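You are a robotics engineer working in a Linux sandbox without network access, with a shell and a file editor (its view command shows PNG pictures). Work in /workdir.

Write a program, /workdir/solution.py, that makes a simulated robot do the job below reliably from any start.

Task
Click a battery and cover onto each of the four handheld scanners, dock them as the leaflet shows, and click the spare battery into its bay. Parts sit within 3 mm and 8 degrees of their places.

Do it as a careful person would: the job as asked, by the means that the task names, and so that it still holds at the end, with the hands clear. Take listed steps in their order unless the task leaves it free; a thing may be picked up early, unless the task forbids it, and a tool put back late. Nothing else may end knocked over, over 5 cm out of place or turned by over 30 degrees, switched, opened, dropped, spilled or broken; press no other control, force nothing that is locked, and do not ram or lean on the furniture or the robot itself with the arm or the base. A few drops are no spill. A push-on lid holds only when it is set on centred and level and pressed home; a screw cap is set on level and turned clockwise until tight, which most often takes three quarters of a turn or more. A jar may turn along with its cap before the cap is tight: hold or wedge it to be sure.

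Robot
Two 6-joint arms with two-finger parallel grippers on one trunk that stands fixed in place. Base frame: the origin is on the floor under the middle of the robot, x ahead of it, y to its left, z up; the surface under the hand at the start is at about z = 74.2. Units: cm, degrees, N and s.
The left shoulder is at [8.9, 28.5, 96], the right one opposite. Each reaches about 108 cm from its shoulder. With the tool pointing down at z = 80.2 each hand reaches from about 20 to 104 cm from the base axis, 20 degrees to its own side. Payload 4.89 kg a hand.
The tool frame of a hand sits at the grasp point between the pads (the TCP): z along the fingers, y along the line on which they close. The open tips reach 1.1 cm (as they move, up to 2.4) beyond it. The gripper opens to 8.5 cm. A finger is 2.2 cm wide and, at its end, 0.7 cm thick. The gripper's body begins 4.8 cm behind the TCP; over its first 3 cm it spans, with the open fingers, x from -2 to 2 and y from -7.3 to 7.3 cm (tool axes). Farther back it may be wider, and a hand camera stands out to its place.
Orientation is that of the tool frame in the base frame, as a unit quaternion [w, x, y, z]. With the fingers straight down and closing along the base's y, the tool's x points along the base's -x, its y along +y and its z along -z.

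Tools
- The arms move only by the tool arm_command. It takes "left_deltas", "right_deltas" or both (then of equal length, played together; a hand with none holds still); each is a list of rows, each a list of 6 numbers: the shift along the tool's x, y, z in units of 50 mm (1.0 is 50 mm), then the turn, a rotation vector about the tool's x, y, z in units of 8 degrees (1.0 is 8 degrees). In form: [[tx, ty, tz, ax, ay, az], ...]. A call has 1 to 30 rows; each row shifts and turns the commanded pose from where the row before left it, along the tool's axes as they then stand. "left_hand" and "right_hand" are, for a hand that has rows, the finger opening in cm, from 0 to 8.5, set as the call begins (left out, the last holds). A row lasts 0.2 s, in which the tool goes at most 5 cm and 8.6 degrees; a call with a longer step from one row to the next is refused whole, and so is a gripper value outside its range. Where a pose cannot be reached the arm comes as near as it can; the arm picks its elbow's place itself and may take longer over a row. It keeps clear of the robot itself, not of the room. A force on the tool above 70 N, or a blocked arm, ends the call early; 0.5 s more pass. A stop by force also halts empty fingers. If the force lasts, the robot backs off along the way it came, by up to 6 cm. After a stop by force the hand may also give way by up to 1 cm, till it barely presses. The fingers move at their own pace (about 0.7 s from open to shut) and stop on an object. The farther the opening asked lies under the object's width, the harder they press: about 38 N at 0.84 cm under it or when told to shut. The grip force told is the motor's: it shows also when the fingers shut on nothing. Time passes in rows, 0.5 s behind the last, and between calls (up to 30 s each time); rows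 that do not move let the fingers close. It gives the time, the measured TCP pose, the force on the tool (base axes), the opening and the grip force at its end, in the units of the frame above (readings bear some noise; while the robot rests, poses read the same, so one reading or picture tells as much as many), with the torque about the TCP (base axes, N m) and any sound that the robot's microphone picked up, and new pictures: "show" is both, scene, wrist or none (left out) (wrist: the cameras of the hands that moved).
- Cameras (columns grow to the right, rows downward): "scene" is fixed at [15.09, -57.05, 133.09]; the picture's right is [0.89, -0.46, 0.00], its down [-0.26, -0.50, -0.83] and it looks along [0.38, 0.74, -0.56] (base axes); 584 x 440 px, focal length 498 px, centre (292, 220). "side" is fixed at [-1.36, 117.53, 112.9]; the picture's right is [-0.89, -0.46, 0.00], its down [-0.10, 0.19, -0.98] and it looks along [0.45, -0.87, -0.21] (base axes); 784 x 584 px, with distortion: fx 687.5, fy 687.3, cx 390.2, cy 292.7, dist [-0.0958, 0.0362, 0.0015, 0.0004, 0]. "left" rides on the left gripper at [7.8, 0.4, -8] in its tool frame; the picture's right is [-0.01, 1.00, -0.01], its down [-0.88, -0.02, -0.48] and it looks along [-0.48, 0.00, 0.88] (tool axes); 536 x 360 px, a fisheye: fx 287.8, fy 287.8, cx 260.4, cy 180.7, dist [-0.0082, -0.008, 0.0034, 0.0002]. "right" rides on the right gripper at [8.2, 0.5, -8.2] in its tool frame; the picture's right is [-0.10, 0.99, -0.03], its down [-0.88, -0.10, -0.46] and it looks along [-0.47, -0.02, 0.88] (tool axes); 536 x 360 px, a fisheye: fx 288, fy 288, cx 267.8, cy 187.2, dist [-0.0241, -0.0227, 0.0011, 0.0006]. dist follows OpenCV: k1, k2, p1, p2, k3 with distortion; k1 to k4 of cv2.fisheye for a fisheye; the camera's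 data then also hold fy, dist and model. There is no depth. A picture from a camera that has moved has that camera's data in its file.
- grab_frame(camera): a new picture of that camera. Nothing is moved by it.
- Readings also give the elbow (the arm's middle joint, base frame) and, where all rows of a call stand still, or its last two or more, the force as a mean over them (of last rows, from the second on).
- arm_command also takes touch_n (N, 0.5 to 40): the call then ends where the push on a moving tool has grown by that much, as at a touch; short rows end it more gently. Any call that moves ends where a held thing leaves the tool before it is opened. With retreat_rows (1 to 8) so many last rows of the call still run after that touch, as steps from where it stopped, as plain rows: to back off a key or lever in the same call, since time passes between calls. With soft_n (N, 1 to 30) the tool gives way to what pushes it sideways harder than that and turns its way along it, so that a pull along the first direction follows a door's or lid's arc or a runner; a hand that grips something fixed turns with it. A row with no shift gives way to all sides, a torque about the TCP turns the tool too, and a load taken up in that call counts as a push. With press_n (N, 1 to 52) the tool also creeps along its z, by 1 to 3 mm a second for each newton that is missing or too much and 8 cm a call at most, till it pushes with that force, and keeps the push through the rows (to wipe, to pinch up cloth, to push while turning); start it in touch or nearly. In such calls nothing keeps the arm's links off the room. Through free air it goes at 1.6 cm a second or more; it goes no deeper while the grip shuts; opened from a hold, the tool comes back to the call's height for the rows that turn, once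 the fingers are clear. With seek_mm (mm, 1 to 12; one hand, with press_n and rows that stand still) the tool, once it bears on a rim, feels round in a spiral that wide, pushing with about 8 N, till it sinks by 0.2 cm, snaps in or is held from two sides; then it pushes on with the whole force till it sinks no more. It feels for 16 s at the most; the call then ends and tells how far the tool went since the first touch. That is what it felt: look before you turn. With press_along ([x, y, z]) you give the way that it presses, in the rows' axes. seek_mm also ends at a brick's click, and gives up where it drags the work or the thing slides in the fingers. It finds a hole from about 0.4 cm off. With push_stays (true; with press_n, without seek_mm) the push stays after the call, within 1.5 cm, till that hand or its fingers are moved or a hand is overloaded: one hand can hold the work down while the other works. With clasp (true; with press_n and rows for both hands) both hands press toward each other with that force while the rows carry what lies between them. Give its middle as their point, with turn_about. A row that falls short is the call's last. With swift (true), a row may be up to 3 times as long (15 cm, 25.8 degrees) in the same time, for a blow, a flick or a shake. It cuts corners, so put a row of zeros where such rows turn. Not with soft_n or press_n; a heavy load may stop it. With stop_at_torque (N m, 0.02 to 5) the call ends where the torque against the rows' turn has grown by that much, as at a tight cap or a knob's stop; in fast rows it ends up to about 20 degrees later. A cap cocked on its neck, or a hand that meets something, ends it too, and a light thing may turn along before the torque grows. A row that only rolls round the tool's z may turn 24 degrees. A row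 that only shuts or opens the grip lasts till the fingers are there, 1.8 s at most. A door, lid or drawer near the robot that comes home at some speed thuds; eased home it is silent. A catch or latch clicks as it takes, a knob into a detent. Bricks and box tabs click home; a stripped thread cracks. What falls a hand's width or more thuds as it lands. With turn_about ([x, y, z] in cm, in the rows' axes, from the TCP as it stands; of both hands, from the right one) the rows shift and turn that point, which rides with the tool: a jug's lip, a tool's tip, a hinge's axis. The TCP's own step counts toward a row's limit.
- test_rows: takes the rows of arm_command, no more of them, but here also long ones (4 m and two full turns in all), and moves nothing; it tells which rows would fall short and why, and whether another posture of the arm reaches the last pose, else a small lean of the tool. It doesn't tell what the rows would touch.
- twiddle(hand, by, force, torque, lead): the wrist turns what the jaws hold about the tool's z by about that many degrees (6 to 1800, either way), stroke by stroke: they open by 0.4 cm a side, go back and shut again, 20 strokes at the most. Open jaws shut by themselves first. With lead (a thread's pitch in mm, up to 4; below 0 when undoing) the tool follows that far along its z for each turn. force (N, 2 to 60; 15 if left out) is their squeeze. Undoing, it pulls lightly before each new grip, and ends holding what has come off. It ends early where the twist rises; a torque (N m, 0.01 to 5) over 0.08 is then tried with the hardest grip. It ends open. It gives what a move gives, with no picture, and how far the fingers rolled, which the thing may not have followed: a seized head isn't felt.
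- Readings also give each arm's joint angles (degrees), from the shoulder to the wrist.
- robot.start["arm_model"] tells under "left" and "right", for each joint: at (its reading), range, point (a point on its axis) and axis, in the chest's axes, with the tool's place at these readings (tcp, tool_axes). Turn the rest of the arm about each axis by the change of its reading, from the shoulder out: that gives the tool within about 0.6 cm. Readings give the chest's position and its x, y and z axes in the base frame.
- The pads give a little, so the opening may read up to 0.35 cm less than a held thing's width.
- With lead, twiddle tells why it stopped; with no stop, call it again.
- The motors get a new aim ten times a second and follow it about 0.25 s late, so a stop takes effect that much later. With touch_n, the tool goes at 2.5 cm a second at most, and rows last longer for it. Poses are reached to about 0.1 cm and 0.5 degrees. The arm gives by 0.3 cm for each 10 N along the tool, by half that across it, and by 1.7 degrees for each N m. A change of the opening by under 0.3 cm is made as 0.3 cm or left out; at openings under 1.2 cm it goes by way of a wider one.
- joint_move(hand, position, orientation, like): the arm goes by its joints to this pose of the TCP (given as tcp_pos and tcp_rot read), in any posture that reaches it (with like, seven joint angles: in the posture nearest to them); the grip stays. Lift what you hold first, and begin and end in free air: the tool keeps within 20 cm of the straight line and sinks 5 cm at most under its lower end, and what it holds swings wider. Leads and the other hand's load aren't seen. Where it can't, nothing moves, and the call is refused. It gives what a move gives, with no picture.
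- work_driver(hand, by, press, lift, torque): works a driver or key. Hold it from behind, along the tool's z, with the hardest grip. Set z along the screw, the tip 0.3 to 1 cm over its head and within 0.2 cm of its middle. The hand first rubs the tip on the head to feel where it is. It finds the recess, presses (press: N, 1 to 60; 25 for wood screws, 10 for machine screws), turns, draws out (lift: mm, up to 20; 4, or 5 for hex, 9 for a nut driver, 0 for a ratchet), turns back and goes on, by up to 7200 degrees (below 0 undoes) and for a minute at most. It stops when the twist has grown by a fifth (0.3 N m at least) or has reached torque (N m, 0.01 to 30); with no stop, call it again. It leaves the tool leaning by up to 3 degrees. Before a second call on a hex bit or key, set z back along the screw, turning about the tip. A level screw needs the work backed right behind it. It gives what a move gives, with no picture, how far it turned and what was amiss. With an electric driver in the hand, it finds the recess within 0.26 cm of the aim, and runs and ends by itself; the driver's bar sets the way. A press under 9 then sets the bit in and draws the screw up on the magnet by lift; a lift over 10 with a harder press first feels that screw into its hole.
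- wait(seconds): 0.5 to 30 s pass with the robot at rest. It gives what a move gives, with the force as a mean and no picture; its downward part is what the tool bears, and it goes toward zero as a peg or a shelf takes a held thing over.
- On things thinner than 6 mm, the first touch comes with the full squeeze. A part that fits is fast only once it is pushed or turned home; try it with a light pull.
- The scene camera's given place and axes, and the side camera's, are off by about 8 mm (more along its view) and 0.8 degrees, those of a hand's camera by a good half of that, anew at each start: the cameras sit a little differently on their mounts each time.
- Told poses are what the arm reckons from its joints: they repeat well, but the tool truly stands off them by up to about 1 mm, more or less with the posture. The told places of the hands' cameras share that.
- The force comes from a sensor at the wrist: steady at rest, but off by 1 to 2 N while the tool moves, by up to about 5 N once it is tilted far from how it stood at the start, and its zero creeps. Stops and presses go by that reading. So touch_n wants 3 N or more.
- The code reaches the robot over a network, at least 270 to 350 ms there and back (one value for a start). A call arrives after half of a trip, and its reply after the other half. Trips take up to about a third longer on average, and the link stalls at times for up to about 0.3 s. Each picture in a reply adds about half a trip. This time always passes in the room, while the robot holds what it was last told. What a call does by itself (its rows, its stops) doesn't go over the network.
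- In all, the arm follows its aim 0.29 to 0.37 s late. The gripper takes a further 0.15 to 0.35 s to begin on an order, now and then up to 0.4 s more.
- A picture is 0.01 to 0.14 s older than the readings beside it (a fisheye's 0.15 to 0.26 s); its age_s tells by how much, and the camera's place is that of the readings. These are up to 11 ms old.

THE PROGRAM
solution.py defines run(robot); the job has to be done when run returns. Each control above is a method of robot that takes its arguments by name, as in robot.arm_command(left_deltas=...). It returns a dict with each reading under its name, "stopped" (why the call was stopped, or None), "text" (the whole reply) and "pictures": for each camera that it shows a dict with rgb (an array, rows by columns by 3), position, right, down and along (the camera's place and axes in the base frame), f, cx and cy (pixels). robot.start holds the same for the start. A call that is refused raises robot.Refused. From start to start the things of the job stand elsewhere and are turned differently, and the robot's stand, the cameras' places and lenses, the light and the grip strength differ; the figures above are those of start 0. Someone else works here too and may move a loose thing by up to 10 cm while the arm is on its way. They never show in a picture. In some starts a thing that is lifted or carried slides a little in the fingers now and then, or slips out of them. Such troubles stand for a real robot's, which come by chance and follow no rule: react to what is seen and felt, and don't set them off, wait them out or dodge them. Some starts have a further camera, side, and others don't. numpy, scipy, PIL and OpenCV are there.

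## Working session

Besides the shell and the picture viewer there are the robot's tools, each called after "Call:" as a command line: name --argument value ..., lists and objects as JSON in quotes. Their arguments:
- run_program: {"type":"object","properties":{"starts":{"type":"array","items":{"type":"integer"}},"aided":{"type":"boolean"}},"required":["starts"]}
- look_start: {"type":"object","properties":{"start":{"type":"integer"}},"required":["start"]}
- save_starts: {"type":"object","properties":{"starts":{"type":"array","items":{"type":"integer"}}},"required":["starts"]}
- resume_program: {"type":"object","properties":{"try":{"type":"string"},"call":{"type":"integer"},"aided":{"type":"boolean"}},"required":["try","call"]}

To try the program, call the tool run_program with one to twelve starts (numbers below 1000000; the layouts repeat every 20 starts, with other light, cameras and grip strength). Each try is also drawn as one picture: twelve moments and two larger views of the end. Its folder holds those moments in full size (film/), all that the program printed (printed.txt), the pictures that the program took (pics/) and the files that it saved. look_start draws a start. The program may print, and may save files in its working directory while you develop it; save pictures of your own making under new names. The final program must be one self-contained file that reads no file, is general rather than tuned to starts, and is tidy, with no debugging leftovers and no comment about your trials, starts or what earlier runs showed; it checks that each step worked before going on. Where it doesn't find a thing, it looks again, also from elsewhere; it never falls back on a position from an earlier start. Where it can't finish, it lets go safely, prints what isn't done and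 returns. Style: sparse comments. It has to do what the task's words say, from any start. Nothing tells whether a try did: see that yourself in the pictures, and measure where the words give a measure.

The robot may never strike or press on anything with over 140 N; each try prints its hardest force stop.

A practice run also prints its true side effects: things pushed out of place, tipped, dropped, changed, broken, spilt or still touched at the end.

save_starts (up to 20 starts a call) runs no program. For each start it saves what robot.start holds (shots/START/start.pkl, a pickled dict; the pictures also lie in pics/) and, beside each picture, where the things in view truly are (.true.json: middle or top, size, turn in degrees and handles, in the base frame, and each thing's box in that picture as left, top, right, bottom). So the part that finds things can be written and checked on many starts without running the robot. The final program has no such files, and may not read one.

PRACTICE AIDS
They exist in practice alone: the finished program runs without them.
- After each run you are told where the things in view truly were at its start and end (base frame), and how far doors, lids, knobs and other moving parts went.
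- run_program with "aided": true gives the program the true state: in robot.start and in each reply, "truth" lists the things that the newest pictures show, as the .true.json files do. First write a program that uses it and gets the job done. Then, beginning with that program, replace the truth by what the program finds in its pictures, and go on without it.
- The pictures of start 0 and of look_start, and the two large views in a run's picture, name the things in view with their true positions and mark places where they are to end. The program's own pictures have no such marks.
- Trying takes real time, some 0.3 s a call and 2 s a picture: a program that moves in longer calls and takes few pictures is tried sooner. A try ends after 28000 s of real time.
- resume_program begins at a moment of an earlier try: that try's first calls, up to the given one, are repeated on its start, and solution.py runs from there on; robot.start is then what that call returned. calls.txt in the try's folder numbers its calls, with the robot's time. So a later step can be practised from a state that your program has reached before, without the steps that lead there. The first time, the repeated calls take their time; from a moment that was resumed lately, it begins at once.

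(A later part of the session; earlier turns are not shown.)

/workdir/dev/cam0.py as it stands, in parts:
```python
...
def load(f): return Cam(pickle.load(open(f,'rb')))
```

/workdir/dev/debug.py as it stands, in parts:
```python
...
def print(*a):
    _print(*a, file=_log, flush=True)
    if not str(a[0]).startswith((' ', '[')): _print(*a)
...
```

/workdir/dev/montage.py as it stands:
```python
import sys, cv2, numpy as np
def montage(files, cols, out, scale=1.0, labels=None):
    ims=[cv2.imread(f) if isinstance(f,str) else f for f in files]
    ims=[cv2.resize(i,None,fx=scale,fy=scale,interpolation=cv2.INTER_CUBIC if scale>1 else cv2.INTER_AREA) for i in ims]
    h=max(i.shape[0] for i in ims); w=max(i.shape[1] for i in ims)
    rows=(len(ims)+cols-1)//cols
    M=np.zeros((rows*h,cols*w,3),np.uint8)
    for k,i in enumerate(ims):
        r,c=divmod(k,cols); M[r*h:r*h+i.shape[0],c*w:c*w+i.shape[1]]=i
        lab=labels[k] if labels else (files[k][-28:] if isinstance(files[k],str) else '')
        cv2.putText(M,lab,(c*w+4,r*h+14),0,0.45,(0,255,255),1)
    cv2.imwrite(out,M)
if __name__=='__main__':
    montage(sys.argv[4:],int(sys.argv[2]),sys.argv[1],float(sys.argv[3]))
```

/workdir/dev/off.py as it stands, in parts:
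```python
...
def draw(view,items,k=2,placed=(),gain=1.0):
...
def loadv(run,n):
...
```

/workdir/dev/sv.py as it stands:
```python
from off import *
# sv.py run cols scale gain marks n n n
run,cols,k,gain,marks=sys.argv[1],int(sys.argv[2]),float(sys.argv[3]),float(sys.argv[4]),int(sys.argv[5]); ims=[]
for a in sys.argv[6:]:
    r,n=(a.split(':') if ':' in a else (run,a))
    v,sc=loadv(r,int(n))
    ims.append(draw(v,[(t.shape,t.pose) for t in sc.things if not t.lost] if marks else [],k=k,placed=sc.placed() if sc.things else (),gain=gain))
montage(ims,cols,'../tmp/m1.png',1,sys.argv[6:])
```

```bash
cd /workdir; grep -v nudge runs/014_start5/log.txt | cut -c1-200 | sed -n 1,110p
```

```text
[0s #0] survey
[0s #0] overview
[72s #27] inspect . 21
    v13 search COVER [(0.65, 45.8, -51.3, 52)]
[91s #30] pick right BATTERY(65.9,-51.3,16) grip(w3.6,p1.8,lean0,c0.0)
    v14 confirm BATTERY(65.9,-51.2,16) True sup 1.00 shown 1.00 err [-0.01  0.08 -0.08] yaw 0.1 tilt 0
[108s #36] insert right [SCANNER(53.2,-35.9,-94)]
    v15 grip BATTERY shift [ 0.   -0.16  0.07] turn [-0.78  0.    0.  ] sup 0.92/0.92 shown 1.00 err [ 0.03 -0.01 -0.02] yaw -0.2 tilt 1
    v15 confirm SCANNER(53.2,-35.9,-93) True sup 0.94 shown 0.37 err [ 0.    0.08 -0.13] yaw 0.8 tilt 0
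      #40 touch_n=6 z=78.06 F=[0.5, 0.4, 0.0] op=3.59 heard=None 
    v16 confirm LOADED(53.3,-36.0,-93) True sup 0.97 shown 0.97 err [-0.06  0.03 -0.13] yaw -0.3 tilt 0
[130s #47] pick left BATTERY(69.9,9.3,40) grip(w3.6,p1.8,lean0,c0.0)
    v17 confirm BATTERY(69.9,9.3,40) True sup 1.00 shown 1.00 err [-0.04 -0.   -0.08] yaw 0.0 tilt 0
[151s #54] insert left [SCANNER(60.0,-7.9,64)]
    v18 grip BATTERY shift [ 0.    0.08 -0.05] turn [ 0.42 -0.    0.  ] sup 1.00/1.00 shown 1.00 err [ 0.01 -0.04 -0.27] yaw -0.1 tilt 0
    v18 confirm SCANNER(60.0,-7.9,64) True sup 0.90 shown 0.60 err [-0.03  0.03 -0.13] yaw 0.3 tilt 0
      #58 touch_n=6 z=78.07 F=[-0.1, 0.7, 0.4] op=3.59 heard=None 
    v19 confirm LOADED(59.9,-7.8,64) True sup 1.00 shown 0.97 err [-0.05 -0.04 -0.13] yaw 0.1 tilt 0
[175s #66] pick left BATTERY(58.5,2.2,67) grip(w3.6,p1.8,lean0,c0.0)
    v20 confirm BATTERY(58.5,2.3,67) True sup 1.00 shown 1.00 err [-0.06 -0.03 -0.08] yaw 0.1 tilt 0
[188s #72] insert left [SCANNER(56.9,-17.3,-108)]
    v21 grip BATTERY shift [-0.   -0.05 -0.12] turn [-0.56  0.   -0.  ] sup 1.00/1.00 shown 1.00 err [ 0.03 -0.02 -0.25] yaw 0.2 tilt 0
    v21 confirm SCANNER(56.9,-17.2,-107) True sup 0.92 shown 0.39 err [-0.04 -0.   -0.13] yaw 0.7 tilt 0
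      #76 touch_n=6 z=78.13 F=[-0.3, -0.2, 0.6] op=3.59 heard=None 
    v22 confirm LOADED(56.9,-17.3,-107) True sup 0.99 shown 0.97 err [-0.05  0.02 -0.13] yaw 0.6 tilt 0
[210s #84] pick right BATTERY(85.4,-28.0,150) grip(w3.6,p1.8,lean0,c0.0)
    v23 confirm BATTERY(85.4,-28.0,150) True sup 1.00 shown 1.00 err [ 0.05  0.01 -0.08] yaw -0.2 tilt 0
[231s #91] insert right [SCANNER(55.6,-25.8,-113)]
    v24 grip BATTERY shift [-0.   -0.13 -0.  ] turn [-0.79 -0.    0.  ] sup 0.89/0.89 shown 1.00 err [ 0.04  0.07 -0.04] yaw 0.4 tilt 1
    v24 confirm SCANNER(55.6,-25.7,-113) True sup 0.98 shown 0.37 err [ 0.07  0.1  -0.13] yaw -0.1 tilt 0
      #95 touch_n=6 z=78.17 F=[0.7, -0.3, 0.1] op=3.59 heard=None 
    v25 confirm LOADED(55.8,-25.7,-113) True sup 0.99 shown 0.96 err [ 0.01  0.11 -0.13] yaw -0.3 tilt 0
[254s #103] pick right COVER(45.8,-51.3,52) grip(w4.7,p1.8,lean0,c0.0)
    v26 confirm COVER(45.9,-51.3,52) True sup 0.81 shown 1.00 err [ 0.05  0.06 -0.1 ] yaw 0.2 tilt 0
[267s #109] insert right [LOADED(53.3,-36.0,-93)]
    v27 grip COVER shift [-0.    0.01  0.06] turn [-0.11 -0.   -0.  ] sup 0.84/0.84 shown 0.98 err [-0.02  0.05 -0.06] yaw 0.4 tilt 1
    v27 confirm LOADED(53.3,-36.0,-93) True sup 0.98 shown 0.24 err [-0.06  0.02 -0.13] yaw -0.4 tilt 0
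      #113 touch_n=6 z=77.91 F=[0.5, 0.4, 0.3] op=4.73 heard=None 
    v28 confirm COVERED(53.4,-36.0,-93) True sup 0.86 shown 0.95 err [-0.02  0.03 -0.13] yaw -0.3 tilt 0
[287s #120] pick right COVER(57.8,-47.5,17) grip(w4.7,p1.8,lean0,c0.0)
    v29 confirm COVER(57.8,-47.4,17) True sup 1.00 shown 1.00 err [-0.05  0.05 -0.1 ] yaw -0.0 tilt 0
[303s #126] insert right [LOADED(55.8,-25.7,-113)]
    v30 grip COVER shift [-0.   -0.12 -0.01] turn [ 0.48  0.   -0.  ] sup 0.77/0.77 shown 0.98 err [ 0.    0.09 -0.1 ] yaw 0.1 tilt 0
    v30 confirm LOADED(55.8,-25.7,-113) True sup 0.93 shown 0.20 err [ 0.03  0.13 -0.13] yaw -0.1 tilt 0
      #130 touch_n=6 z=77.98 F=[0.0, -0.6, 0.6] op=4.73 heard=None 
    v31 confirm COVERED(55.9,-25.6,-113) True sup 0.88 shown 0.95 err [-0.    0.07 -0.13] yaw -0.0 tilt 0
[325s #137] pick right COVER(74.4,-0.9,4) grip(w4.7,p1.8,lean0,c0.0)
    v32 confirm COVER(74.4,-0.7,4) True sup 1.00 shown 1.00 err [-0.08  0.08 -0.1 ] yaw -0.2 tilt 0
[340s #143] insert right [LOADED(59.9,-7.8,64)]
    v33 grip COVER shift [-0.   -0.04  0.02] turn [0.28 0.   0.  ] sup 0.84/0.84 shown 0.98 err [ 0.02  0.03 -0.1 ] yaw -0.0 tilt 0
    v33 confirm LOADED(59.9,-7.8,64) True sup 0.98 shown 0.20 err [-0.04  0.01 -0.13] yaw -0.3 tilt 0
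      #147 touch_n=6 z=77.94 F=[0.1, -0.3, 1.3] op=4.73 heard=None 
    v34 confirm COVERED(59.9,-7.8,64) True sup 0.83 shown 0.95 err [ 0.06 -0.03 -0.13] yaw -0.4 tilt 0
[361s #154] pick right COVER(81.6,-44.8,1) grip(w4.7,p1.8,lean0,c0.0)
    v35 confirm COVER(81.6,-44.7,1) True sup 1.00 shown 1.00 err [ 0.05  0.08 -0.1 ] yaw 0.3 tilt 0
[374s #160] insert right [LOADED(56.9,-17.3,-107)]
      #161 touch_n=None z=81.93 F=[0.5, -0.2, -0.8] op=1.48 heard=None stopped in row 6 (right hand): the held thing left the tool; the commanded pose is now the measured one
the cover slipped out of the right hand
[376s #161] hunt COVER(73.8,-36.0,-35)
[376s #161] inspect . 32 0
    v36 search COVER [(0.89, 80.8, -42.6, 169), (0.77, 80.8, -42.6, -11), (0.77, 80.8, -42.6, 169)]
    v36 FIND COVER(80.8,-42.6,169) True err [-0.82  2.19 -6.1 ] yaw -11.6 tilt 0
[380s #163] pick right COVER(80.8,-42.6,169) grip(w6.7,p1.8,lean0,c1.5)
    v37 confirm COVER(80.8,-42.6,169) False sup 0.45 shown 1.00 err [-0.82  2.19 -6.1 ] yaw -11.6 tilt 0
    v37 search COVER []
    v37 FIND COVER(80.8,-42.6,169) False err [-0.82  2.19 -6.1 ] yaw -11.6 tilt 0
a cover is no longer in its place
[383s #165] hunt COVER(80.8,-42.6,169)
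[383s #165] inspect . 32 0
    v38 search COVER [(0.96, 80.8, -42.7, 169), (0.83, 80.8, -42.7, -11), (0.81, 80.8, -42.7, 169)]
    v38 FIND COVER(80.8,-42.7,169) True err [-0.81  2.14 -6.1 ] yaw -12.0 tilt 0
[386s #167] pick right COVER(80.8,-42.7,169) grip(w6.7,p1.8,lean0,c1.5)
    v39 confirm COVER(80.8,-42.7,169) False sup 0.45 shown 1.00 err [-0.81  2.14 -6.1 ] yaw -12.0 tilt 0
    v39 search COVER []
    v39 FIND COVER(80.8,-42.7,169) False err [-0.81  2.14 -6.1 ] yaw -12.0 tilt 0
a cover is no longer in its place
[388s #169] hunt COVER(80.8,-42.7,169)
[388s #169] inspect . 32 0
    v40 search COVER [(0.96, 80.8, -42.6, 169), (0.83, 80.8, -42.6, -11), (0.82, 80.8, -42.6, 169)]
    v40 FIND COVER(80.8,-42.6,169) True err [-0.83  2.18 -6.1 ] yaw -12.1 tilt 0
[391s #171] pick right COVER(80.8,-42.6,169) grip(w6.7,p1.8,lean0,c1.5)
    v41 confirm COVER(80.8,-42.6,169) False sup 0.50 shown 1.00 err [-0.83  2.18 -6.1 ] yaw -12.1 tilt 0
    v41 search COVER []
    v41 FIND COVER(80.8,-42.6,169) False err [-0.83  2.18 -6.1 ] yaw -12.1 tilt 0
a cover is no longer in its place
[394s #173] hunt COVER(80.8,-42.6,169)
[394s #173] inspect . 32 0
    v42 search COVER [(0.97, 80.8, -42.6, 169), (0.83, 80.8, -42.6, -11), (0.81, 80.8, -42.6, 169)]
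    v42 FIND COVER(80.8,-42.6,169) True err [-0.81  2.19 -6.1 ] yaw -11.9 tilt 0
[396s #175] pick right COVER(80.8,-42.6,169) grip(w6.7,p1.8,lean0,c1.5)
    v43 confirm COVER(80.8,-42.6,169) False sup 0.48 shown 1.00 err [-0.81  2.19 -6.1 ] yaw -11.9 tilt 0
    v43 search COVER []
    v43 FIND COVER(80.8,-42.6,169) False err [-0.81  2.19 -6.1 ] yaw -11.9 tilt 0
a cover is no longer in its place
[399s #177] hunt COVER(80.8,-42.6,169)
[399s #177] inspect . 32 0
    v44 search COVER [(0.97, 80.8, -42.6, 169), (0.84, 80.8, -42.6, -11), (0.82, 80.8, -42.6, 169)]
    v44 FIND COVER(80.8,-42.6,169) True err [-0.83  2.2  -6.1 ] yaw -11.8 tilt 0
[402s #179] pick right COVER(80.8,-42.6,169) grip(w6.7,p1.8,lean0,c1.5)
    v45 confirm COVER(80.8,-42.6,169) False sup 0.45 shown 1.00 err [-0.83  2.2  -6.1 ] yaw -11.8 tilt 0
    v45 search COVER []
    v45 FIND COVER(80.8,-42.6,169) False err [-0.83  2.2  -6.1 ] yaw -11.8 tilt 0
a cover is no longer in its place
[405s #181] hunt COVER(80.8,-42.6,169)
[405s #181] inspect . 32 0
    v46 search COVER [(0.97, 80.8, -42.6, 169), (0.84, 80.8, -42.6, -11)]
    v46 FIND COVER(80.8,-42.6,169) True err [-0.81  2.17 -6.1 ] yaw -11.7 tilt 0
[408s #183] pick right COVER(80.8,-42.6,169) grip(w6.7,p1.8,lean0,c1.5)
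    v47 confirm COVER(80.8,-42.6,169) False sup 0.45 shown 1.00 err [-0.81  2.17 -6.1 ] yaw -11.7 tilt 0
    v47 search COVER []
```

View /workdir/start0/pics/000_scene.png

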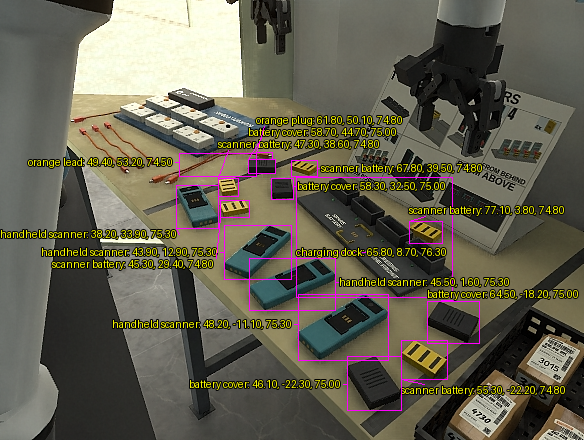

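```bash
cd /workdir/dev; export OMP_NUM_THREADS=1; python3 sv.py 014_start5 2 1.6 1.6 1 35 36 37 38
```

```text
(no output)
```

View /workdir/tmp/m1.png

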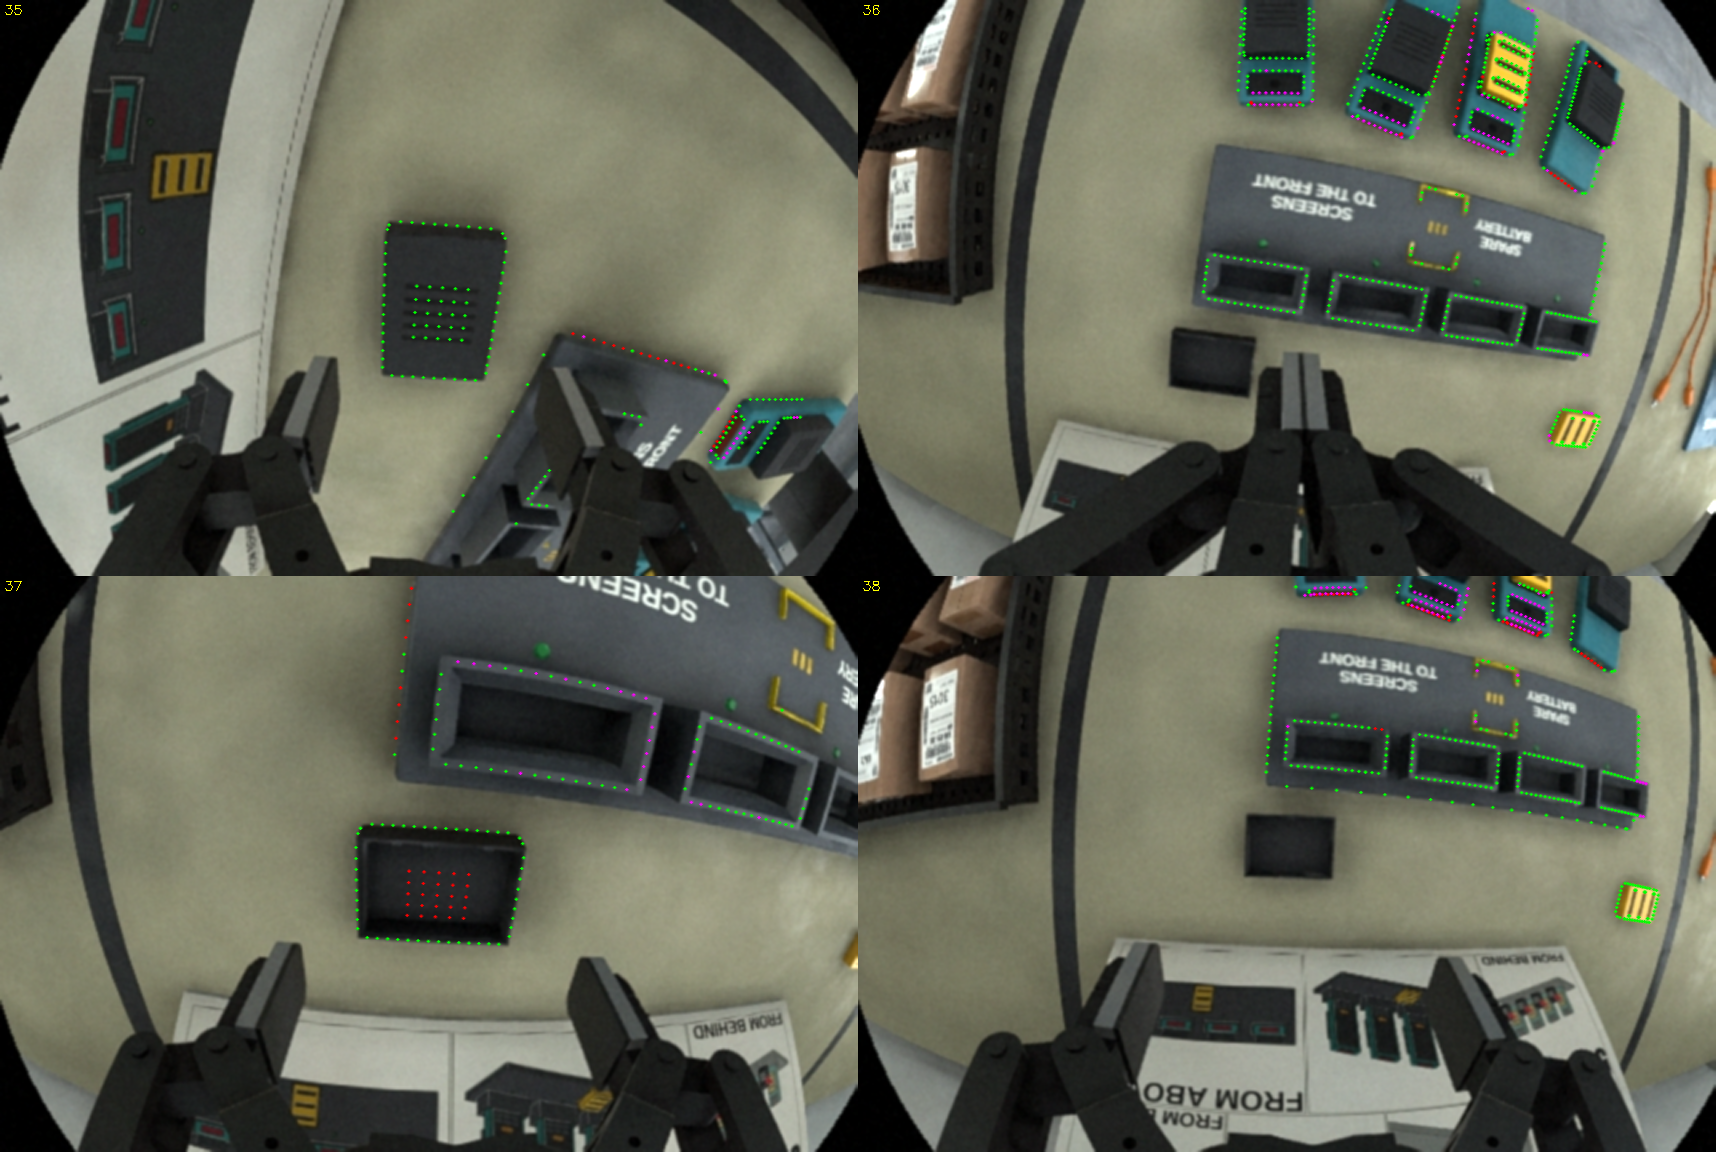

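```bash
cd /workdir; grep -v nudge runs/014_start9/log.txt | cut -c1-180 | awk '/pick .* COVER/{f=1} f' | sed -n 1,95p
```

```text
[252s #99] pick right COVER(60.2,-20.2,146) grip(w4.7,p1.8,lean0,c0.0)
    v28 confirm COVER(60.2,-20.3,146) True sup 0.84 shown 1.00 err [-0.02 -0.02 -0.15] yaw -0.6 tilt 0
[275s #106] insert right [LOADED(53.7,-8.7,-97)]
    v29 grip COVER shift [ 0.   -0.01 -0.02] turn [1.01 0.   0.  ] sup 0.78/0.78 shown 0.98 err [ 0.04 -0.04 -0.08] yaw -0.4 tilt 0
    v29 confirm LOADED(53.7,-8.8,-97) True sup 1.00 shown 0.24 err [-0.08  0.05 -0.08] yaw -0.1 tilt 0
      #110 touch_n=6 z=77.73 F=[0.0, 0.3, 0.3] op=4.72 heard=None 
    v30 confirm COVERED(53.7,-8.7,-97) True sup 0.95 shown 0.95 err [-0.01  0.05 -0.08] yaw -0.0 tilt 0
[301s #119] pick right COVER(51.1,-21.5,38) grip(w4.7,p1.8,lean0,c0.0)
    v31 confirm COVER(51.1,-21.6,38) True sup 0.85 shown 1.00 err [ 0.05 -0.01 -0.15] yaw -0.2 tilt 0
      #123 touch_n=6 z=76.67 F=[-0.6, 0.5, 1.1] op=6.53 heard=None 
the right hand missed the cover
[311s #124] pick right COVER(51.1,-21.6,38) grip(w4.7,p1.8,lean0,c0.0)
    v32 confirm COVER(51.1,-21.6,38) False sup 0.08 shown 0.99 err [-5.65 -2.81 -0.15] yaw 6.8 tilt 0
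    v32 search COVER [(0.38, 56.5, -18.3, 31)]
    v32 FIND COVER(51.1,-21.6,38) False err [-5.65 -2.81 -0.15] yaw 6.8 tilt 0
a cover is no longer in its place
[313s #126] hunt COVER(51.1,-21.6,38)
[313s #126] inspect . 32 0
    v33 search COVER [(0.83, 56.7, -18.8, 31), (0.73, 56.7, -18.8, 31), (0.33, 59.3, -31.3, 117)]
    v33 FIND COVER(56.7,-18.8,31) True err [-0.08  0.02 -0.15] yaw -0.0 tilt 0
[317s #128] pick right COVER(56.7,-18.8,31) grip(w4.7,p1.8,lean0,c0.0)
    v34 confirm COVER(56.8,-18.8,31) True sup 0.86 shown 1.00 err [-0.01 -0.02 -0.15] yaw 0.3 tilt 0
[332s #134] insert right [LOADED(51.6,2.7,102)]
    v35 grip COVER shift [ 0.   -0.04  0.02] turn [-1.42  0.   -0.  ] sup 0.74/0.74 shown 0.98 err [ 0.05 -0.02 -0.07] yaw 0.5 tilt 0
    v35 confirm LOADED(51.6,2.8,102) True sup 1.00 shown 0.33 err [ 0.02  0.05 -0.08] yaw -0.0 tilt 0
      #138 touch_n=6 z=77.68 F=[-0.9, -0.3, 0.5] op=4.72 heard=None 
    v36 confirm COVERED(51.6,2.8,102) True sup 0.99 shown 1.00 err [ 0.02  0.08 -0.08] yaw -0.1 tilt 0
[354s #146] pick right COVER(81.5,-15.1,101) grip(w6.7,p1.8,lean0,c1.5)
    v37 confirm COVER(81.5,-15.1,101) True sup 1.00 shown 1.00 err [-0.09  0.01 -0.15] yaw -0.5 tilt 0
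[369s #152] insert right [LOADED(51.9,13.7,-88)]
    v38 grip COVER shift [0. 0. 0.] turn [0. 0. 0.] sup 0.43/0.49 shown 1.00 err [-0.01 -0.01 -0.03] yaw -0.0 tilt 0
cannot make out how the cover sits in the right hand
[377s #155] insert right [LOADED(68.5,35.2,-83) LOADED(51.9,13.7,-88)]
    v39 grip COVER shift [0. 0. 0.] turn [0. 0. 0.] sup 0.48/0.48 shown 1.00 err [-0.01  0.02 -0.03] yaw 0.4 tilt 0
cannot make out how the cover sits in the right hand
[379s #157] insert right [LOADED(68.5,35.2,-83) LOADED(51.9,13.7,-88)]
    v40 grip COVER shift [0. 0. 0.] turn [0. 0. 0.] sup 0.43/0.38 shown 1.00 err [-0.01 -0.03 -0.01] yaw 0.4 tilt 0
cannot make out how the cover sits in the right hand
[381s #159] insert right [LOADED(68.5,35.2,-83) LOADED(51.9,13.7,-88)]
    v41 grip COVER shift [ 0.05  0.   -0.11] turn [ 0.   -1.74 -0.  ] sup 0.56/0.53 shown 1.00 err [-0.02  0.02 -0.15] yaw 0.4 tilt 0
    v41 confirm LOADED(52.0,13.7,-88) True sup 0.97 shown 0.41 err [-0.02 -0.02 -0.08] yaw -0.3 tilt 0
      #163 touch_n=6 z=77.34 F=[-0.6, 0.2, 1.3] op=6.73 heard=None 
    v42 confirm COVERED(51.9,13.7,-89) True sup 1.00 shown 0.90 err [-0.06  0.03 -0.08] yaw -0.5 tilt 0
[405s #172] pick left COVER(70.2,-17.7,107) grip(w6.7,p1.8,lean0,c1.5)
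    v43 confirm COVER(70.3,-17.7,107) True sup 0.80 shown 1.00 err [-0.03  0.02 -0.15] yaw 0.3 tilt 0
[427s #179] insert left [LOADED(68.5,35.2,-83)]
    v44 grip COVER shift [ 0.4  -0.    0.38] turn [-0.   -6.42  0.  ] sup 0.67/0.58 shown 1.00 err [ 0.02 -0.28  0.41] yaw 0.2 tilt 0
    v44 confirm LOADED(68.5,35.2,-83) True sup 0.98 shown 0.47 err [-0.13  0.05 -0.08] yaw 0.2 tilt 0
      #183 touch_n=6 z=77.83 F=[-0.4, -0.5, 0.6] op=6.73 heard=None 
the cover does not go into its bay
[440s #184] hunt LOADED(68.5,35.2,-83)
[440s #184] inspect . 32 0
    v45 search LOADED [(0.86, 68.5, 35.2, -83)]
    v45 FIND LOADED(68.5,35.2,-83) True err [-0.12  0.04 -0.08] yaw 0.4 tilt 0
[444s #186] insert left [LOADED(68.5,35.2,-83)]
    v46 grip COVER shift [-0.02  0.   -0.02] turn [0.   0.01 0.  ] sup 0.63/0.63 shown 1.00 err [ 0.04 -0.33  0.36] yaw 0.1 tilt 6
    v46 confirm LOADED(68.5,35.3,-83) True sup 0.91 shown 0.54 err [-0.13  0.06 -0.08] yaw 0.1 tilt 0
      #190 touch_n=6 z=77.84 F=[-0.3, 0.4, 0.8] op=6.73 heard=None 
the cover does not go into its bay
[455s #191] hunt LOADED(68.5,35.3,-83)
[455s #191] inspect . 32 0
    v47 search LOADED [(0.86, 68.5, 35.4, -83)]
    v47 FIND LOADED(68.5,35.4,-83) True err [-0.12  0.07 -0.08] yaw 0.2 tilt 0
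[459s #193] insert left [LOADED(68.5,35.4,-83)]
    v48 grip COVER shift [ 0.02 -0.    0.02] turn [-0.   -0.14 -0.  ] sup 0.64/0.64 shown 1.00 err [ 0.   -0.32  0.38] yaw -0.2 tilt 6
    v48 confirm LOADED(68.5,35.4,-83) True sup 0.94 shown 0.50 err [-0.14  0.09 -0.08] yaw 0.1 tilt 0
      #197 touch_n=6 z=78.73 F=[-0.3, 0.5, 0.9] op=6.73 heard=None 
the cover does not go into its bay
[470s #198] hunt LOADED(68.5,35.4,-83)
[470s #198] inspect . 32 0
    v49 search LOADED [(0.86, 68.5, 35.3, -83), (0.45, 68.5, 35.4, 97)]
    v49 FIND LOADED(68.5,35.3,-83) True err [-0.14  0.05 -0.08] yaw 0.2 tilt 0
[474s #200] insert left [LOADED(68.5,35.3,-83)]
    v50 grip COVER shift [-0.32 -0.   -0.29] turn [ 0.    4.62 -0.  ] sup 0.65/0.69 shown 1.00 err [ 0.03 -0.09  0.02] yaw 0.0 tilt 6
    v50 confirm LOADED(68.5,35.4,-83) True sup 0.94 shown 0.48 err [-0.15  0.08 -0.08] yaw 0.0 tilt 0
      #204 touch_n=6 z=77.37 F=[-0.1, -0.4, 0.7] op=6.73 heard=None 
    v51 confirm COVERED(68.4,35.4,-83) True sup 0.98 shown 0.91 err [-0.11 -0.08 -0.08] yaw 0.3 tilt 0
[500s #213] pick left COVERED(68.4,35.4,-83) grip(w5.6,p1.8,lean0,c0.0)
    v52 confirm COVERED(68.5,35.5,-83) True sup 0.91 shown 0.95 err [-0.03 -0.01 -0.08] yaw 0.0 tilt 0
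[516s #219] pass_on left 0
    v53 grip COVERED shift [-0.   -0.15  0.07] turn [ 0.26 -0.    0.  ] sup 0.74/0.71 shown 0.54 
[538s #227] dock right 0
    v54 grip COVERED shift [ 0.03  0.01 -0.06] turn [ 0.8   0.   -0.23] sup 0.79/0.91 shown 0.85 
    v54 confirm DOCK(70.7,11.3,86) True sup 0.68 shown 0.74 err [ 0.01  0.   -0.08] yaw 0.0 tilt 0
      #234 touch_n=8 z=88.18 F=[0.7, 0.2, -2.7] op=5.61 heard=None 
[560s #236] pick left COVERED(51.6,2.8,102) grip(w5.6,p1.8,lean0,c0.0)
    v55 confirm COVERED(51.7,2.7,102) True sup 0.95 shown 0.95 err [ 0.06 -0.01 -0.08] yaw -0.1 tilt 0
[584s #243] pass_on left 2
    v56 grip COVERED shift [ 0.   -0.07  0.02] turn [ 0.39 -0.   -0.  ] sup 0.73/0.75 shown 0.54 
[604s #251] dock right 2
    v57 grip COVERED shift [0.05 0.03 0.03] turn [-0.33  0.   -0.05] sup 0.75/0.89 shown 0.85 
    v57 confirm DOCK(70.7,11.3,86) True sup 0.80 shown 0.81 err [ 0.04 -0.01 -0.08] yaw 0.1 tilt 0
      #258 touch_n=8 z=88.12 F=[0.4, 0.5, -2.6] op=5.61 heard=None 
[625s #260] pick left COVERED(51.9,13.7,-89) grip(w5.6,p1.8,lean0,c0.0)
    v58 confirm COVERED(51.9,13.7,-89) True sup 0.94 shown 0.95 err [-0.06  0.05 -0.08] yaw -0.6 tilt 0
```

```bash
cd /workdir; grep -n -B6 -A14 "slipped" runs/014_start16/log.txt | cut -c1-180; grep -c . runs/014_start16/log.txt; grep -h "grip " runs/014_start16/log.txt | cut -c1-120
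```

```text
101-    v42 grip COVERED shift [-0.02 -0.26  0.11] turn [-0.38  0.   -0.73] sup 0.79/0.92 shown 0.85 
102-    v42 confirm DOCK(67.3,15.6,-81) True sup 0.78 shown 0.66 err [-0.1  -0.01 -0.05] yaw 0.3 tilt 0
103-      #211 touch_n=8 z=88.88 F=[-0.6, -0.8, -2.4] op=5.61 heard=None 
104-[531s #213] pick left COVERED(50.6,7.5,-86) grip(w5.6,p1.8,lean0,c0.0)
105-    v43 confirm COVERED(50.6,7.6,-86) True sup 0.99 shown 1.00 err [-0.08  0.05 -0.05] yaw -0.2 tilt 0
106-      #219 touch_n=None z=81.94 F=[0.0, -0.6, -0.3] op=0.09 heard=None stopped in row 5 (left hand): the held thing left the tool; the commanded pose is now the measured one
107:the scanner slipped out of the left hand
108-[548s #219] hunt COVERED(50.7,7.5,-86)
109-[548s #219] inspect . 32 0
110-    v44 search COVERED [(0.86, 50.6, 7.9, -88), (0.55, 50.7, 7.9, 92)]
111-    v44 FIND COVERED(50.6,7.9,-88) True err [-0.06  0.02 -0.05] yaw 0.2 tilt 0
112-[554s #221] pick left COVERED(50.6,7.9,-88) grip(w5.6,p1.8,lean0,c0.5)
113-    v45 confirm COVERED(50.7,8.0,-88) True sup 0.95 shown 0.95 err [-0.05  0.07 -0.05] yaw 0.2 tilt 0
114-[568s #227] pass_on left 3
115-    v46 grip COVERED shift [-0.    0.06 -0.18] turn [3.17 0.   0.  ] sup 0.87/0.87 shown 0.71 
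116-[590s #235] dock right 3
117-    v47 grip COVERED shift [ 0.02 -0.23  0.19] turn [ 0.45 -0.    0.18] sup 0.85/0.89 shown 0.85 
118-    v47 confirm DOCK(67.3,15.6,-81) True sup 0.84 shown 0.70 err [-0.09  0.02 -0.05] yaw 0.4 tilt 0
119-      #242 touch_n=8 z=88.85 F=[-0.2, 0.2, -1.0] op=5.61 heard=None 
120-[612s #244] pick left COVERED(44.6,15.6,-81) grip(w5.6,p1.8,lean0,c0.0)
121-    v48 confirm COVERED(44.6,15.7,-81) True sup 0.95 shown 0.94 err [-0.02  0.07 -0.05] yaw -0.4 tilt 0
139
    v14 grip BATTERY shift [ 0.   -0.01 -0.01] turn [ 0.43  0.   -0.  ] sup 1.00/1.00 shown 1.00 err [ 0.03  0.01 -0.07]
    v17 grip BATTERY shift [ 0.   -0.01 -0.03] turn [ 0.16  0.   -0.  ] sup 1.00/1.00 shown 1.00 err [ 0.02  0.02 -0.13]
    v20 grip BATTERY shift [0.   0.08 0.  ] turn [ 0.25 -0.    0.  ] sup 0.96/0.96 shown 1.00 err [-0.03  0.03 -0.04] ya
    v23 grip BATTERY shift [-0.07  0.   -0.17] turn [-0.    3.53  0.  ] sup 0.95/0.91 shown 1.00 err [ 0.06 -0.09  0.02]
    v26 grip COVER shift [-0.   -0.04 -0.03] turn [ 0.37 -0.    0.  ] sup 0.75/0.75 shown 1.00 err [-0.06  0.05 -0.02] y
    v29 grip COVER shift [-0.    0.   -0.01] turn [0.2 0.  0. ] sup 0.81/0.81 shown 1.00 err [0.02 0.06 0.  ] yaw -0.1 t
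    v32 grip COVER shift [-0.    0.    0.03] turn [ 0.11 -0.    0.  ] sup 0.86/0.86 shown 1.00 err [-0.07  0.03 -0.04] y
    v35 grip COVER shift [-0.   -0.06  0.05] turn [ 0.34  0.   -0.  ] sup 0.86/0.86 shown 1.00 err [-0.04  0.04  0.02] y
    v38 grip COVERED shift [-0.    0.13  0.01] turn [ 0.82 -0.    0.  ] sup 0.87/0.87 shown 0.55 
    v39 grip COVERED shift [ 0.02 -0.28  0.08] turn [ 1.74 -0.    0.15] sup 0.88/0.89 shown 0.85 
    v41 grip COVERED shift [ 0.    0.28 -0.06] turn [ 1.56 -0.   -0.  ] sup 0.80/0.80 shown 0.44 
    v42 grip COVERED shift [-0.02 -0.26  0.11] turn [-0.38  0.   -0.73] sup 0.79/0.92 shown 0.85 
    v46 grip COVERED shift [-0.    0.06 -0.18] turn [3.17 0.   0.  ] sup 0.87/0.87 shown 0.71 
    v47 grip COVERED shift [ 0.02 -0.23  0.19] turn [ 0.45 -0.    0.18] sup 0.85/0.89 shown 0.85 
    v49 grip COVERED shift [-0.    0.01 -0.12] turn [0.48 0.   0.  ] sup 0.87/0.87 shown 0.60 
    v50 grip COVERED shift [-0.   -0.15  0.18] turn [ 0.53  0.   -0.05] sup 0.90/0.90 shown 0.85 
    v52 grip BATTERY shift [-0.    0.08 -0.03] turn [-0.3 -0.   0. ] sup 0.97/0.97 shown 1.00 err [ 0.01  0.01 -0.01] ya
```

```bash
cd /workdir/dev; export OMP_NUM_THREADS=1; cat > crop.py <<'E'
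from off import *
# crop.py cols scale gain marks x0 y0 x1 y1 run:n ...
cols,k,gain,marks=int(sys.argv[1]),float(sys.argv[2]),float(sys.argv[3]),int(sys.argv[4]); x0,y0,x1,y1=map(int,sys.argv[5:9]); ims=[]
for a in sys.argv[9:]:
    r,n=a.split(':'); v,sc=loadv(r,int(n))
    im=draw(v,[(t.shape,t.pose) for t in sc.things if not t.lost and (marks==1 or t.held)] if marks else [],k=k,placed=[(t.pose,t.shape.core) for t in sc.things if not t.lost],gain=gain)
    ims.append(im[int(y0*k):int(y1*k),int(x0*k):int(x1*k)])
montage(ims,cols,'../tmp/m1.png',1,sys.argv[9:])
E
python3 crop.py 3 2.2 2.4 2 140 110 400 330 014_start9:38 014_start9:44 014_start9:46 014_start9:50 014_start9:35 014_start5:30
```

```text
(no output)
```

View /workdir/tmp/m1.png

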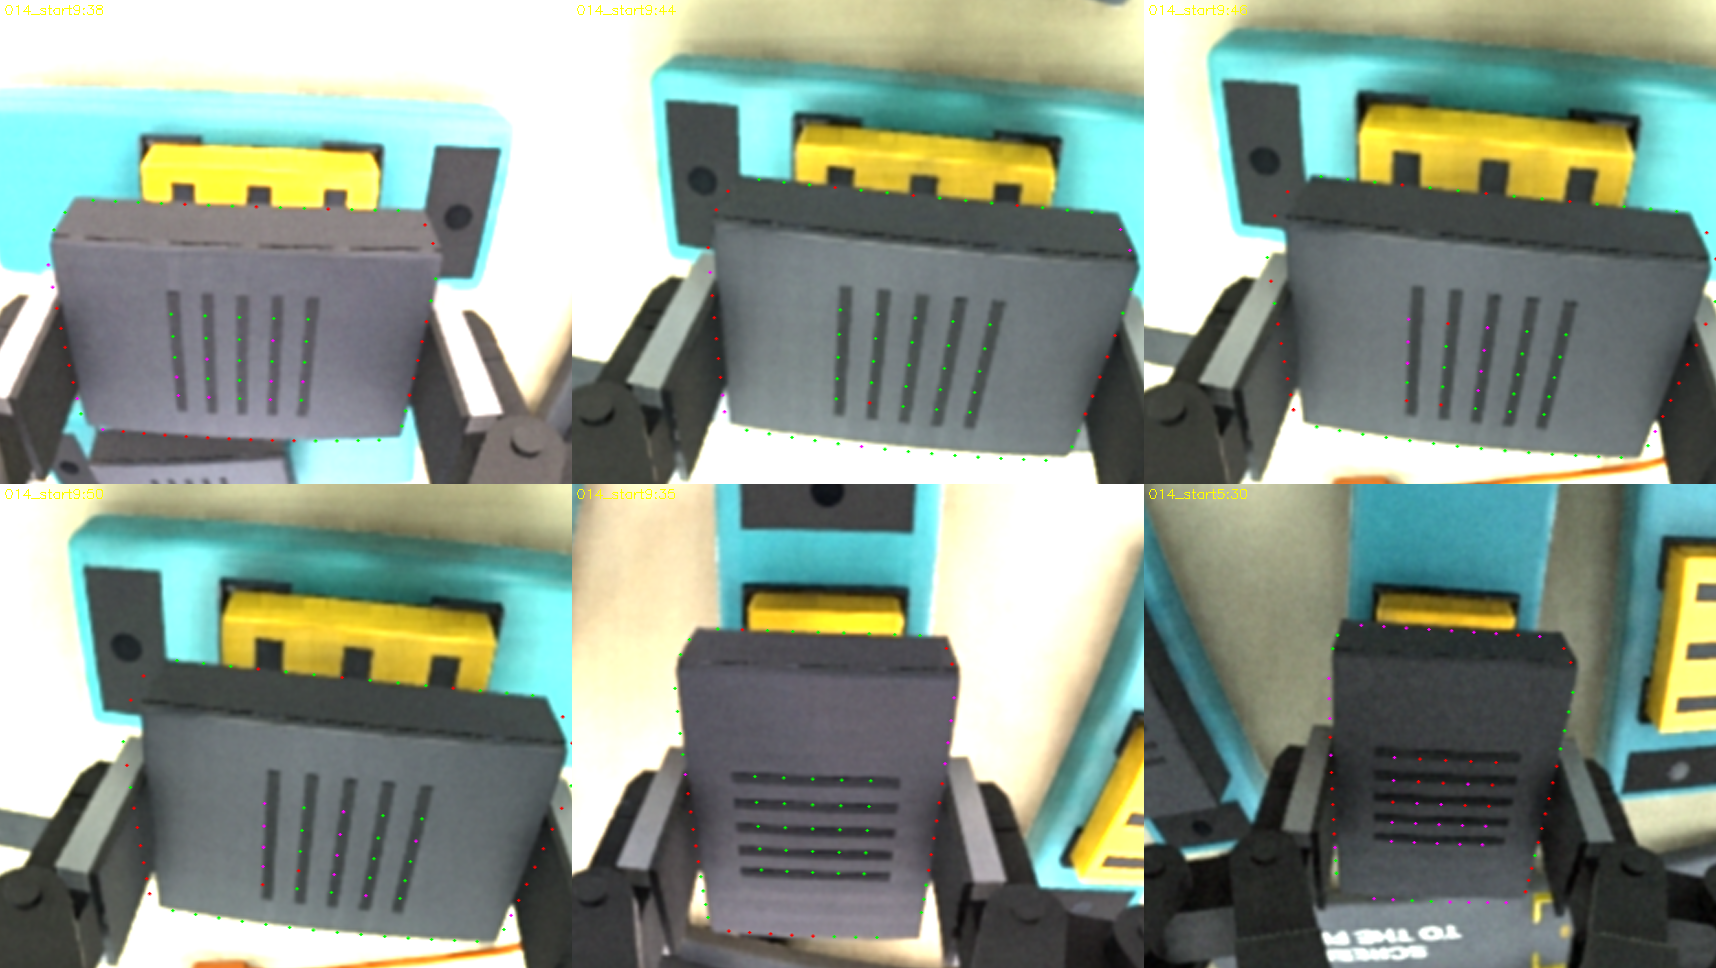

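```bash
cd /workdir; grep -n "lean28\|lean12" runs/014_start1/log.txt | cut -c1-150; awk '/lean28|lean12/{c++} c>=1' runs/014_start1/log.txt | cut -c1-170 | sed -n 1,14p; echo ...; awk '/pick .* COVER.*lean(28|12)/{c++} c>=1' runs/014_start1/log.txt | cut -c1-170 | sed -n 1,55p
```

```text
48:[238s #94] pick left BATTERY(100.9,19.7,128) grip(w5.6,p1.8,lean28,c9.3)
[238s #94] pick left BATTERY(100.9,19.7,128) grip(w5.6,p1.8,lean28,c9.3)
    v24 confirm BATTERY(100.7,19.6,129) True sup 1.00 shown 1.00 err [-0.05 -0.08 -0.06] yaw -0.2 tilt 0
[252s #100] insert left [SCANNER(87.7,-12.5,-21)]
    v25 grip BATTERY shift [-0.17  0.    0.02] turn [-0.    0.11 -0.  ] sup 1.00/1.00 shown 1.00 err [ 0.02 -0.03 -0.11] yaw -0.1 tilt 1
    v25 confirm SCANNER(87.6,-12.5,-21) True sup 0.86 shown 0.99 err [-0.11  0.05 -0.11] yaw -0.6 tilt 0
      #104 touch_n=6 z=78.71 F=[-1.1, -2.2, -1.5] op=5.6 heard=None 
      #105 nudge [ 86.88 -11.61  78.57] [-1.14 -1.74  3.42] False
      #106 nudge [ 86.88 -11.62  78.55] [-3.53 -0.17 11.01] False
      #107 nudge [ 86.87 -11.61  78.54] [-4.1  -1.33 16.61] False
      #108 nudge [ 86.86 -11.61  78.53] [-3.09 -0.21 23.55] False
      #109 nudge [ 86.85 -11.61  78.52] [-3.01 -1.77 30.43] False
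      #110 nudge [ 86.81 -11.6   78.49] [-2.13 -0.53 36.08] False
      #111 nudge [ 86.8  -11.59  78.48] [-2.16 -1.84 43.2 ] False
      #112 nudge [ 86.8  -11.59  78.48] [-3.45 -0.96 50.63] False
...
```

```bash
cd /workdir; python3 - <<'E'
import json,glob,collections
c=collections.Counter()
for f in glob.glob('shots/*/pics/000_scene.true.json'):
    d=json.load(open(f))
    T=d if isinstance(d,list) else d.get('things')
    for t in T: c[t['name'],t.get('tilt')]+=1
print(c)
print(json.dumps(json.load(open('shots/1/pics/000_scene.true.json')))[:900])
E
cat runs/014_start1/printed.txt | tail -5; ls runs/014_start1 | grep -v pkl
```

```text
Counter({('scanner battery', 0): 200, ('handheld scanner', 0): 160, ('battery cover', 0): 160, ('charging dock', 0): 40, ('small parcel', 0): 32, ('orange plug', 90): 31, ('orange lead', None): 12, ('orange plug', 89): 4, ('orange plug', 87): 1})
{"time_s": 0.0, "things": [{"name": "charging dock", "centre": [77.1, -7.5, 76.2], "size": [36.0, 12.6, 4.2], "yaw": -102.0, "tilt": 0, "foot_top_z": [74.1, 78.3], "box": [271, 180, 409, 334]}, {"name": "handheld scanner", "centre": [87.7, -12.6, 75.2], "size": [5.6, 14.8, 2.2], "yaw": -20.0, "tilt": 0, "foot_top_z": [74.1, 76.3], "box": [357, 252, 422, 321]}, {"name": "handheld scanner", "centre": [58.4, -1.1, 75.2], "size": [5.6, 14.8, 2.2], "yaw": -105.0, "tilt": 0, "foot_top_z": [74.1, 76.3], "box": [238, 178, 306, 227]}, {"name": "handheld scanner", "centre": [57.2, -12.3, 75.2], "size": [5.6, 14.8, 2.2], "yaw": -103.0, "tilt": 0, "foot_top_z": [74.1, 76.3], "box": [211, 214, 283, 267]}, {"name": "handheld scanner", "centre": [56.9, -21.2, 75.2], "size": [5.6, 14.8, 2.2], "yaw": -105.0, "tilt": 0, "foot_top_z": [74.1, 76.3], "box": [190, 246, 265, 305]}, {"name": "scanner battery", 
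a scanner is nowhere to be seen
a scanner is nowhere to be seen
not done
tilts [([87.6, -11.9, 75.2], 0), ([58.3, -1.0, 75.2], 0), ([57.2, -12.0, 75.2], 0), ([57.0, -21.2, 75.2], 0)]
cpu 39 calls 727 pics 148 clock 1673.1
calls.txt
film.png
log.txt
printed.txt
solution.py
```

```bash
cd /workdir; sed -n '62,68p' runs/014_start1/log.txt | cut -c1-170; awk '/insert .* \[LOADED\(87/{c++} c>=1' runs/014_start1/log.txt | cut -c1-170 | sed -n 1,48p; grep -B2 "insert .* \[LOADED(87" runs/014_start1/log.txt | head -3
```

```text
      #113 nudge [ 86.79 -11.59  78.47] [-1.97 -0.28 55.09] False
      #114 nudge [ 86.88 -11.64  78.52] [-0.52 -1.82  1.09] False
    v26 confirm SCANNER(87.5,-12.5,-19) True sup 0.86 shown 0.82 err [-0.11  0.04 -0.11] yaw -0.4 tilt 0
    v26 confirm BATTERY(88.0,-12.0,-20) True sup 0.99 shown 1.00 err [ 0.17 -0.09 -0.18] yaw -0.4 tilt 0
[285s #117] press_home BATTERY(88.0,-12.0,-20) SCANNER(87.5,-12.5,-19)
      #120 touch_n=6 z=79.71 F=[-0.1, 0.1, 1.5] op=0.0 heard=None 
      #121 nudge [ 87.95 -11.98  79.69] [-1.45 -0.26  9.02] False
[480s #201] insert right [LOADED(87.6,-12.4,-19)]
    v39 grip COVER shift [-0.   -0.21  0.15] turn [-1.09 -0.    0.  ] sup 0.76/0.76 shown 1.00 err [-0.09 -0.18  0.07] yaw -0.2 tilt 0
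    v39 confirm LOADED(87.5,-12.4,-19) True sup 0.73 shown 0.24 err [-0.06  0.08 -0.11] yaw -0.1 tilt 0
      #206 touch_n=6 z=78.78 F=[0.0, -0.2, 0.6] op=4.73 heard=None 
      #207 nudge [ 87.8  -11.71  78.79] [-0.17  0.24  8.45] False
      #208 nudge [ 87.85 -11.64  78.55] [-1.38 -0.42 13.72] False
      #209 nudge [ 87.87 -11.65  78.47] [-0.61  0.53 20.15] False
      #210 nudge [ 87.87 -11.65  78.44] [-3.67 -0.67 28.  ] False
      #211 nudge [ 87.86 -11.64  78.4 ] [-3.2  -2.57 35.92] False
      #212 nudge [ 87.86 -11.64  78.38] [-3.19 -0.12 42.27] False
      #213 nudge [ 87.85 -11.62  78.09] [-0.15 -1.58 43.92] False
      #214 nudge [ 87.86 -11.62  78.08] [ 0.96  0.96 51.31] False
      #215 nudge [ 87.86 -11.62  78.06] [-3.5  -3.   58.79] False
      #216 nudge [ 87.79 -11.61  78.13] [ 0.43 -0.61  3.23] False
    v40 confirm LOADED(87.5,-12.3,-19) True sup 0.70 shown 0.43 err [-0.06  0.08 -0.11] yaw -0.1 tilt 0
    v40 confirm COVER(87.9,-11.3,-18) True sup 0.74 shown 0.98 err [ 0.13  0.26 -0.3 ] yaw 1.1 tilt 3
[519s #219] pick right COVER(58.2,-12.4,-103) grip(w4.7,p1.8,lean0,c0.0)
    v41 confirm COVER(58.1,-12.4,-103) True sup 0.79 shown 1.00 err [ 0.14  0.03 -0.3 ] yaw -0.6 tilt 3
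[533s #225] insert right [LOADED(57.1,-12.2,-102)]
    v42 grip COVER shift [ 0.    0.11 -0.13] turn [ 0.76 -0.   -0.  ] sup 0.71/0.62 shown 1.00 err [ 0.24 -0.08 -0.36] yaw -0.2 tilt 2
    v42 confirm LOADED(57.1,-12.1,-102) True sup 0.72 shown 0.24 err [-0.02  0.16 -0.11] yaw 0.3 tilt 0
      #229 touch_n=6 z=78.77 F=[-0.2, 0.3, 0.6] op=4.73 heard=None 
      #230 nudge [ 57.64 -12.23  78.72] [0.11 0.73 9.11] False
      #231 nudge [ 57.64 -12.23  78.5 ] [-3.96 -0.49 16.64] False
      #232 nudge [ 57.64 -12.26  78.3 ] [-3.63 -1.36 23.13] False
      #233 nudge [ 57.64 -12.27  78.26] [-2.77 -0.77 32.45] False
      #234 nudge [ 57.65 -12.26  78.21] [-2.58 -3.72 43.16] False
      #235 nudge [ 57.61 -12.29  78.24] [ 0.45 -0.36  3.45] False
    v43 confirm LOADED(57.1,-12.1,-102) True sup 0.77 shown 0.43 err [ 0.    0.15 -0.11] yaw -0.2 tilt 0
    v43 confirm COVER(57.5,-12.2,-102) True sup 0.86 shown 1.00 err [ 0.09  0.1  -0.3 ] yaw -0.1 tilt 3
[555s #238] press_home COVER(57.5,-12.2,-102) LOADED(57.1,-12.1,-102)
      #240 touch_n=6 z=80.19 F=[0.3, -0.1, 1.0] op=0.0 heard=None 
      #241 nudge [ 57.48 -12.15  80.15] [-1.39 -0.83  9.15] False
      #242 nudge [ 57.47 -12.14  80.1 ] [-2.04 -1.41 20.86] False
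      #243 nudge [ 57.48 -12.14  80.09] [-4.61 -2.5  30.63] False
      #244 nudge [ 57.46 -12.14  80.08] [-2.59 -1.6  41.07] False
      #245 nudge [ 57.45 -12.14  80.07] [-2.77 -1.55 52.27] False
      #246 nudge [ 57.45 -12.15  80.07] [-2.38  1.56 58.59] False
      #247 nudge [ 57.45 -12.14  80.07] [-2.8  -1.38 63.4 ] False
      #248 nudge [ 57.5  -12.14  80.15] [-0.34 -0.61  4.19] False
    v44 confirm LOADED(57.1,-12.2,-102) True sup 0.94 shown 0.40 err [ 0.01  0.03 -0.11] yaw -0.3 tilt 0
    v44 confirm COVER(57.4,-12.3,-103) True sup 0.91 shown 1.00 err [-0.08 -0.   -0.3 ] yaw -0.8 tilt 3
[581s #250] pick right COVER(57.4,-12.3,-103) grip(w4.7,p1.8,lean0,c0.0)
    v45 confirm COVER(57.5,-12.2,-102) True sup 0.81 shown 1.00 err [ 0.03  0.12 -0.3 ] yaw -0.0 tilt 3
[595s #256] insert right [LOADED(57.1,-12.2,-102)]
    v46 grip COVER shift [ 0.   -0.27  0.24] turn [ 1.66 -0.    0.  ] sup 0.72/0.72 shown 0.99 err [-0.2   0.02  0.06] yaw 0.4 tilt 3
    v46 confirm LOADED(57.1,-12.0,-102) True sup 0.91 shown 0.20 err [-0.01  0.18 -0.11] yaw 0.1 tilt 0
      #260 touch_n=6 z=78.66 F=[0.1, -0.5, 0.2] op=4.73 heard=None 
[459s #194] pick right COVER(69.7,-34.8,118) grip(w4.7,p1.8,lean0,c0.0)
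    v38 confirm COVER(69.7,-34.8,118) True sup 0.98 shown 1.00 err [-0.01 -0.05 -0.08] yaw 0.2 tilt 0
[480s #201] insert right [LOADED(87.6,-12.4,-19)]
```

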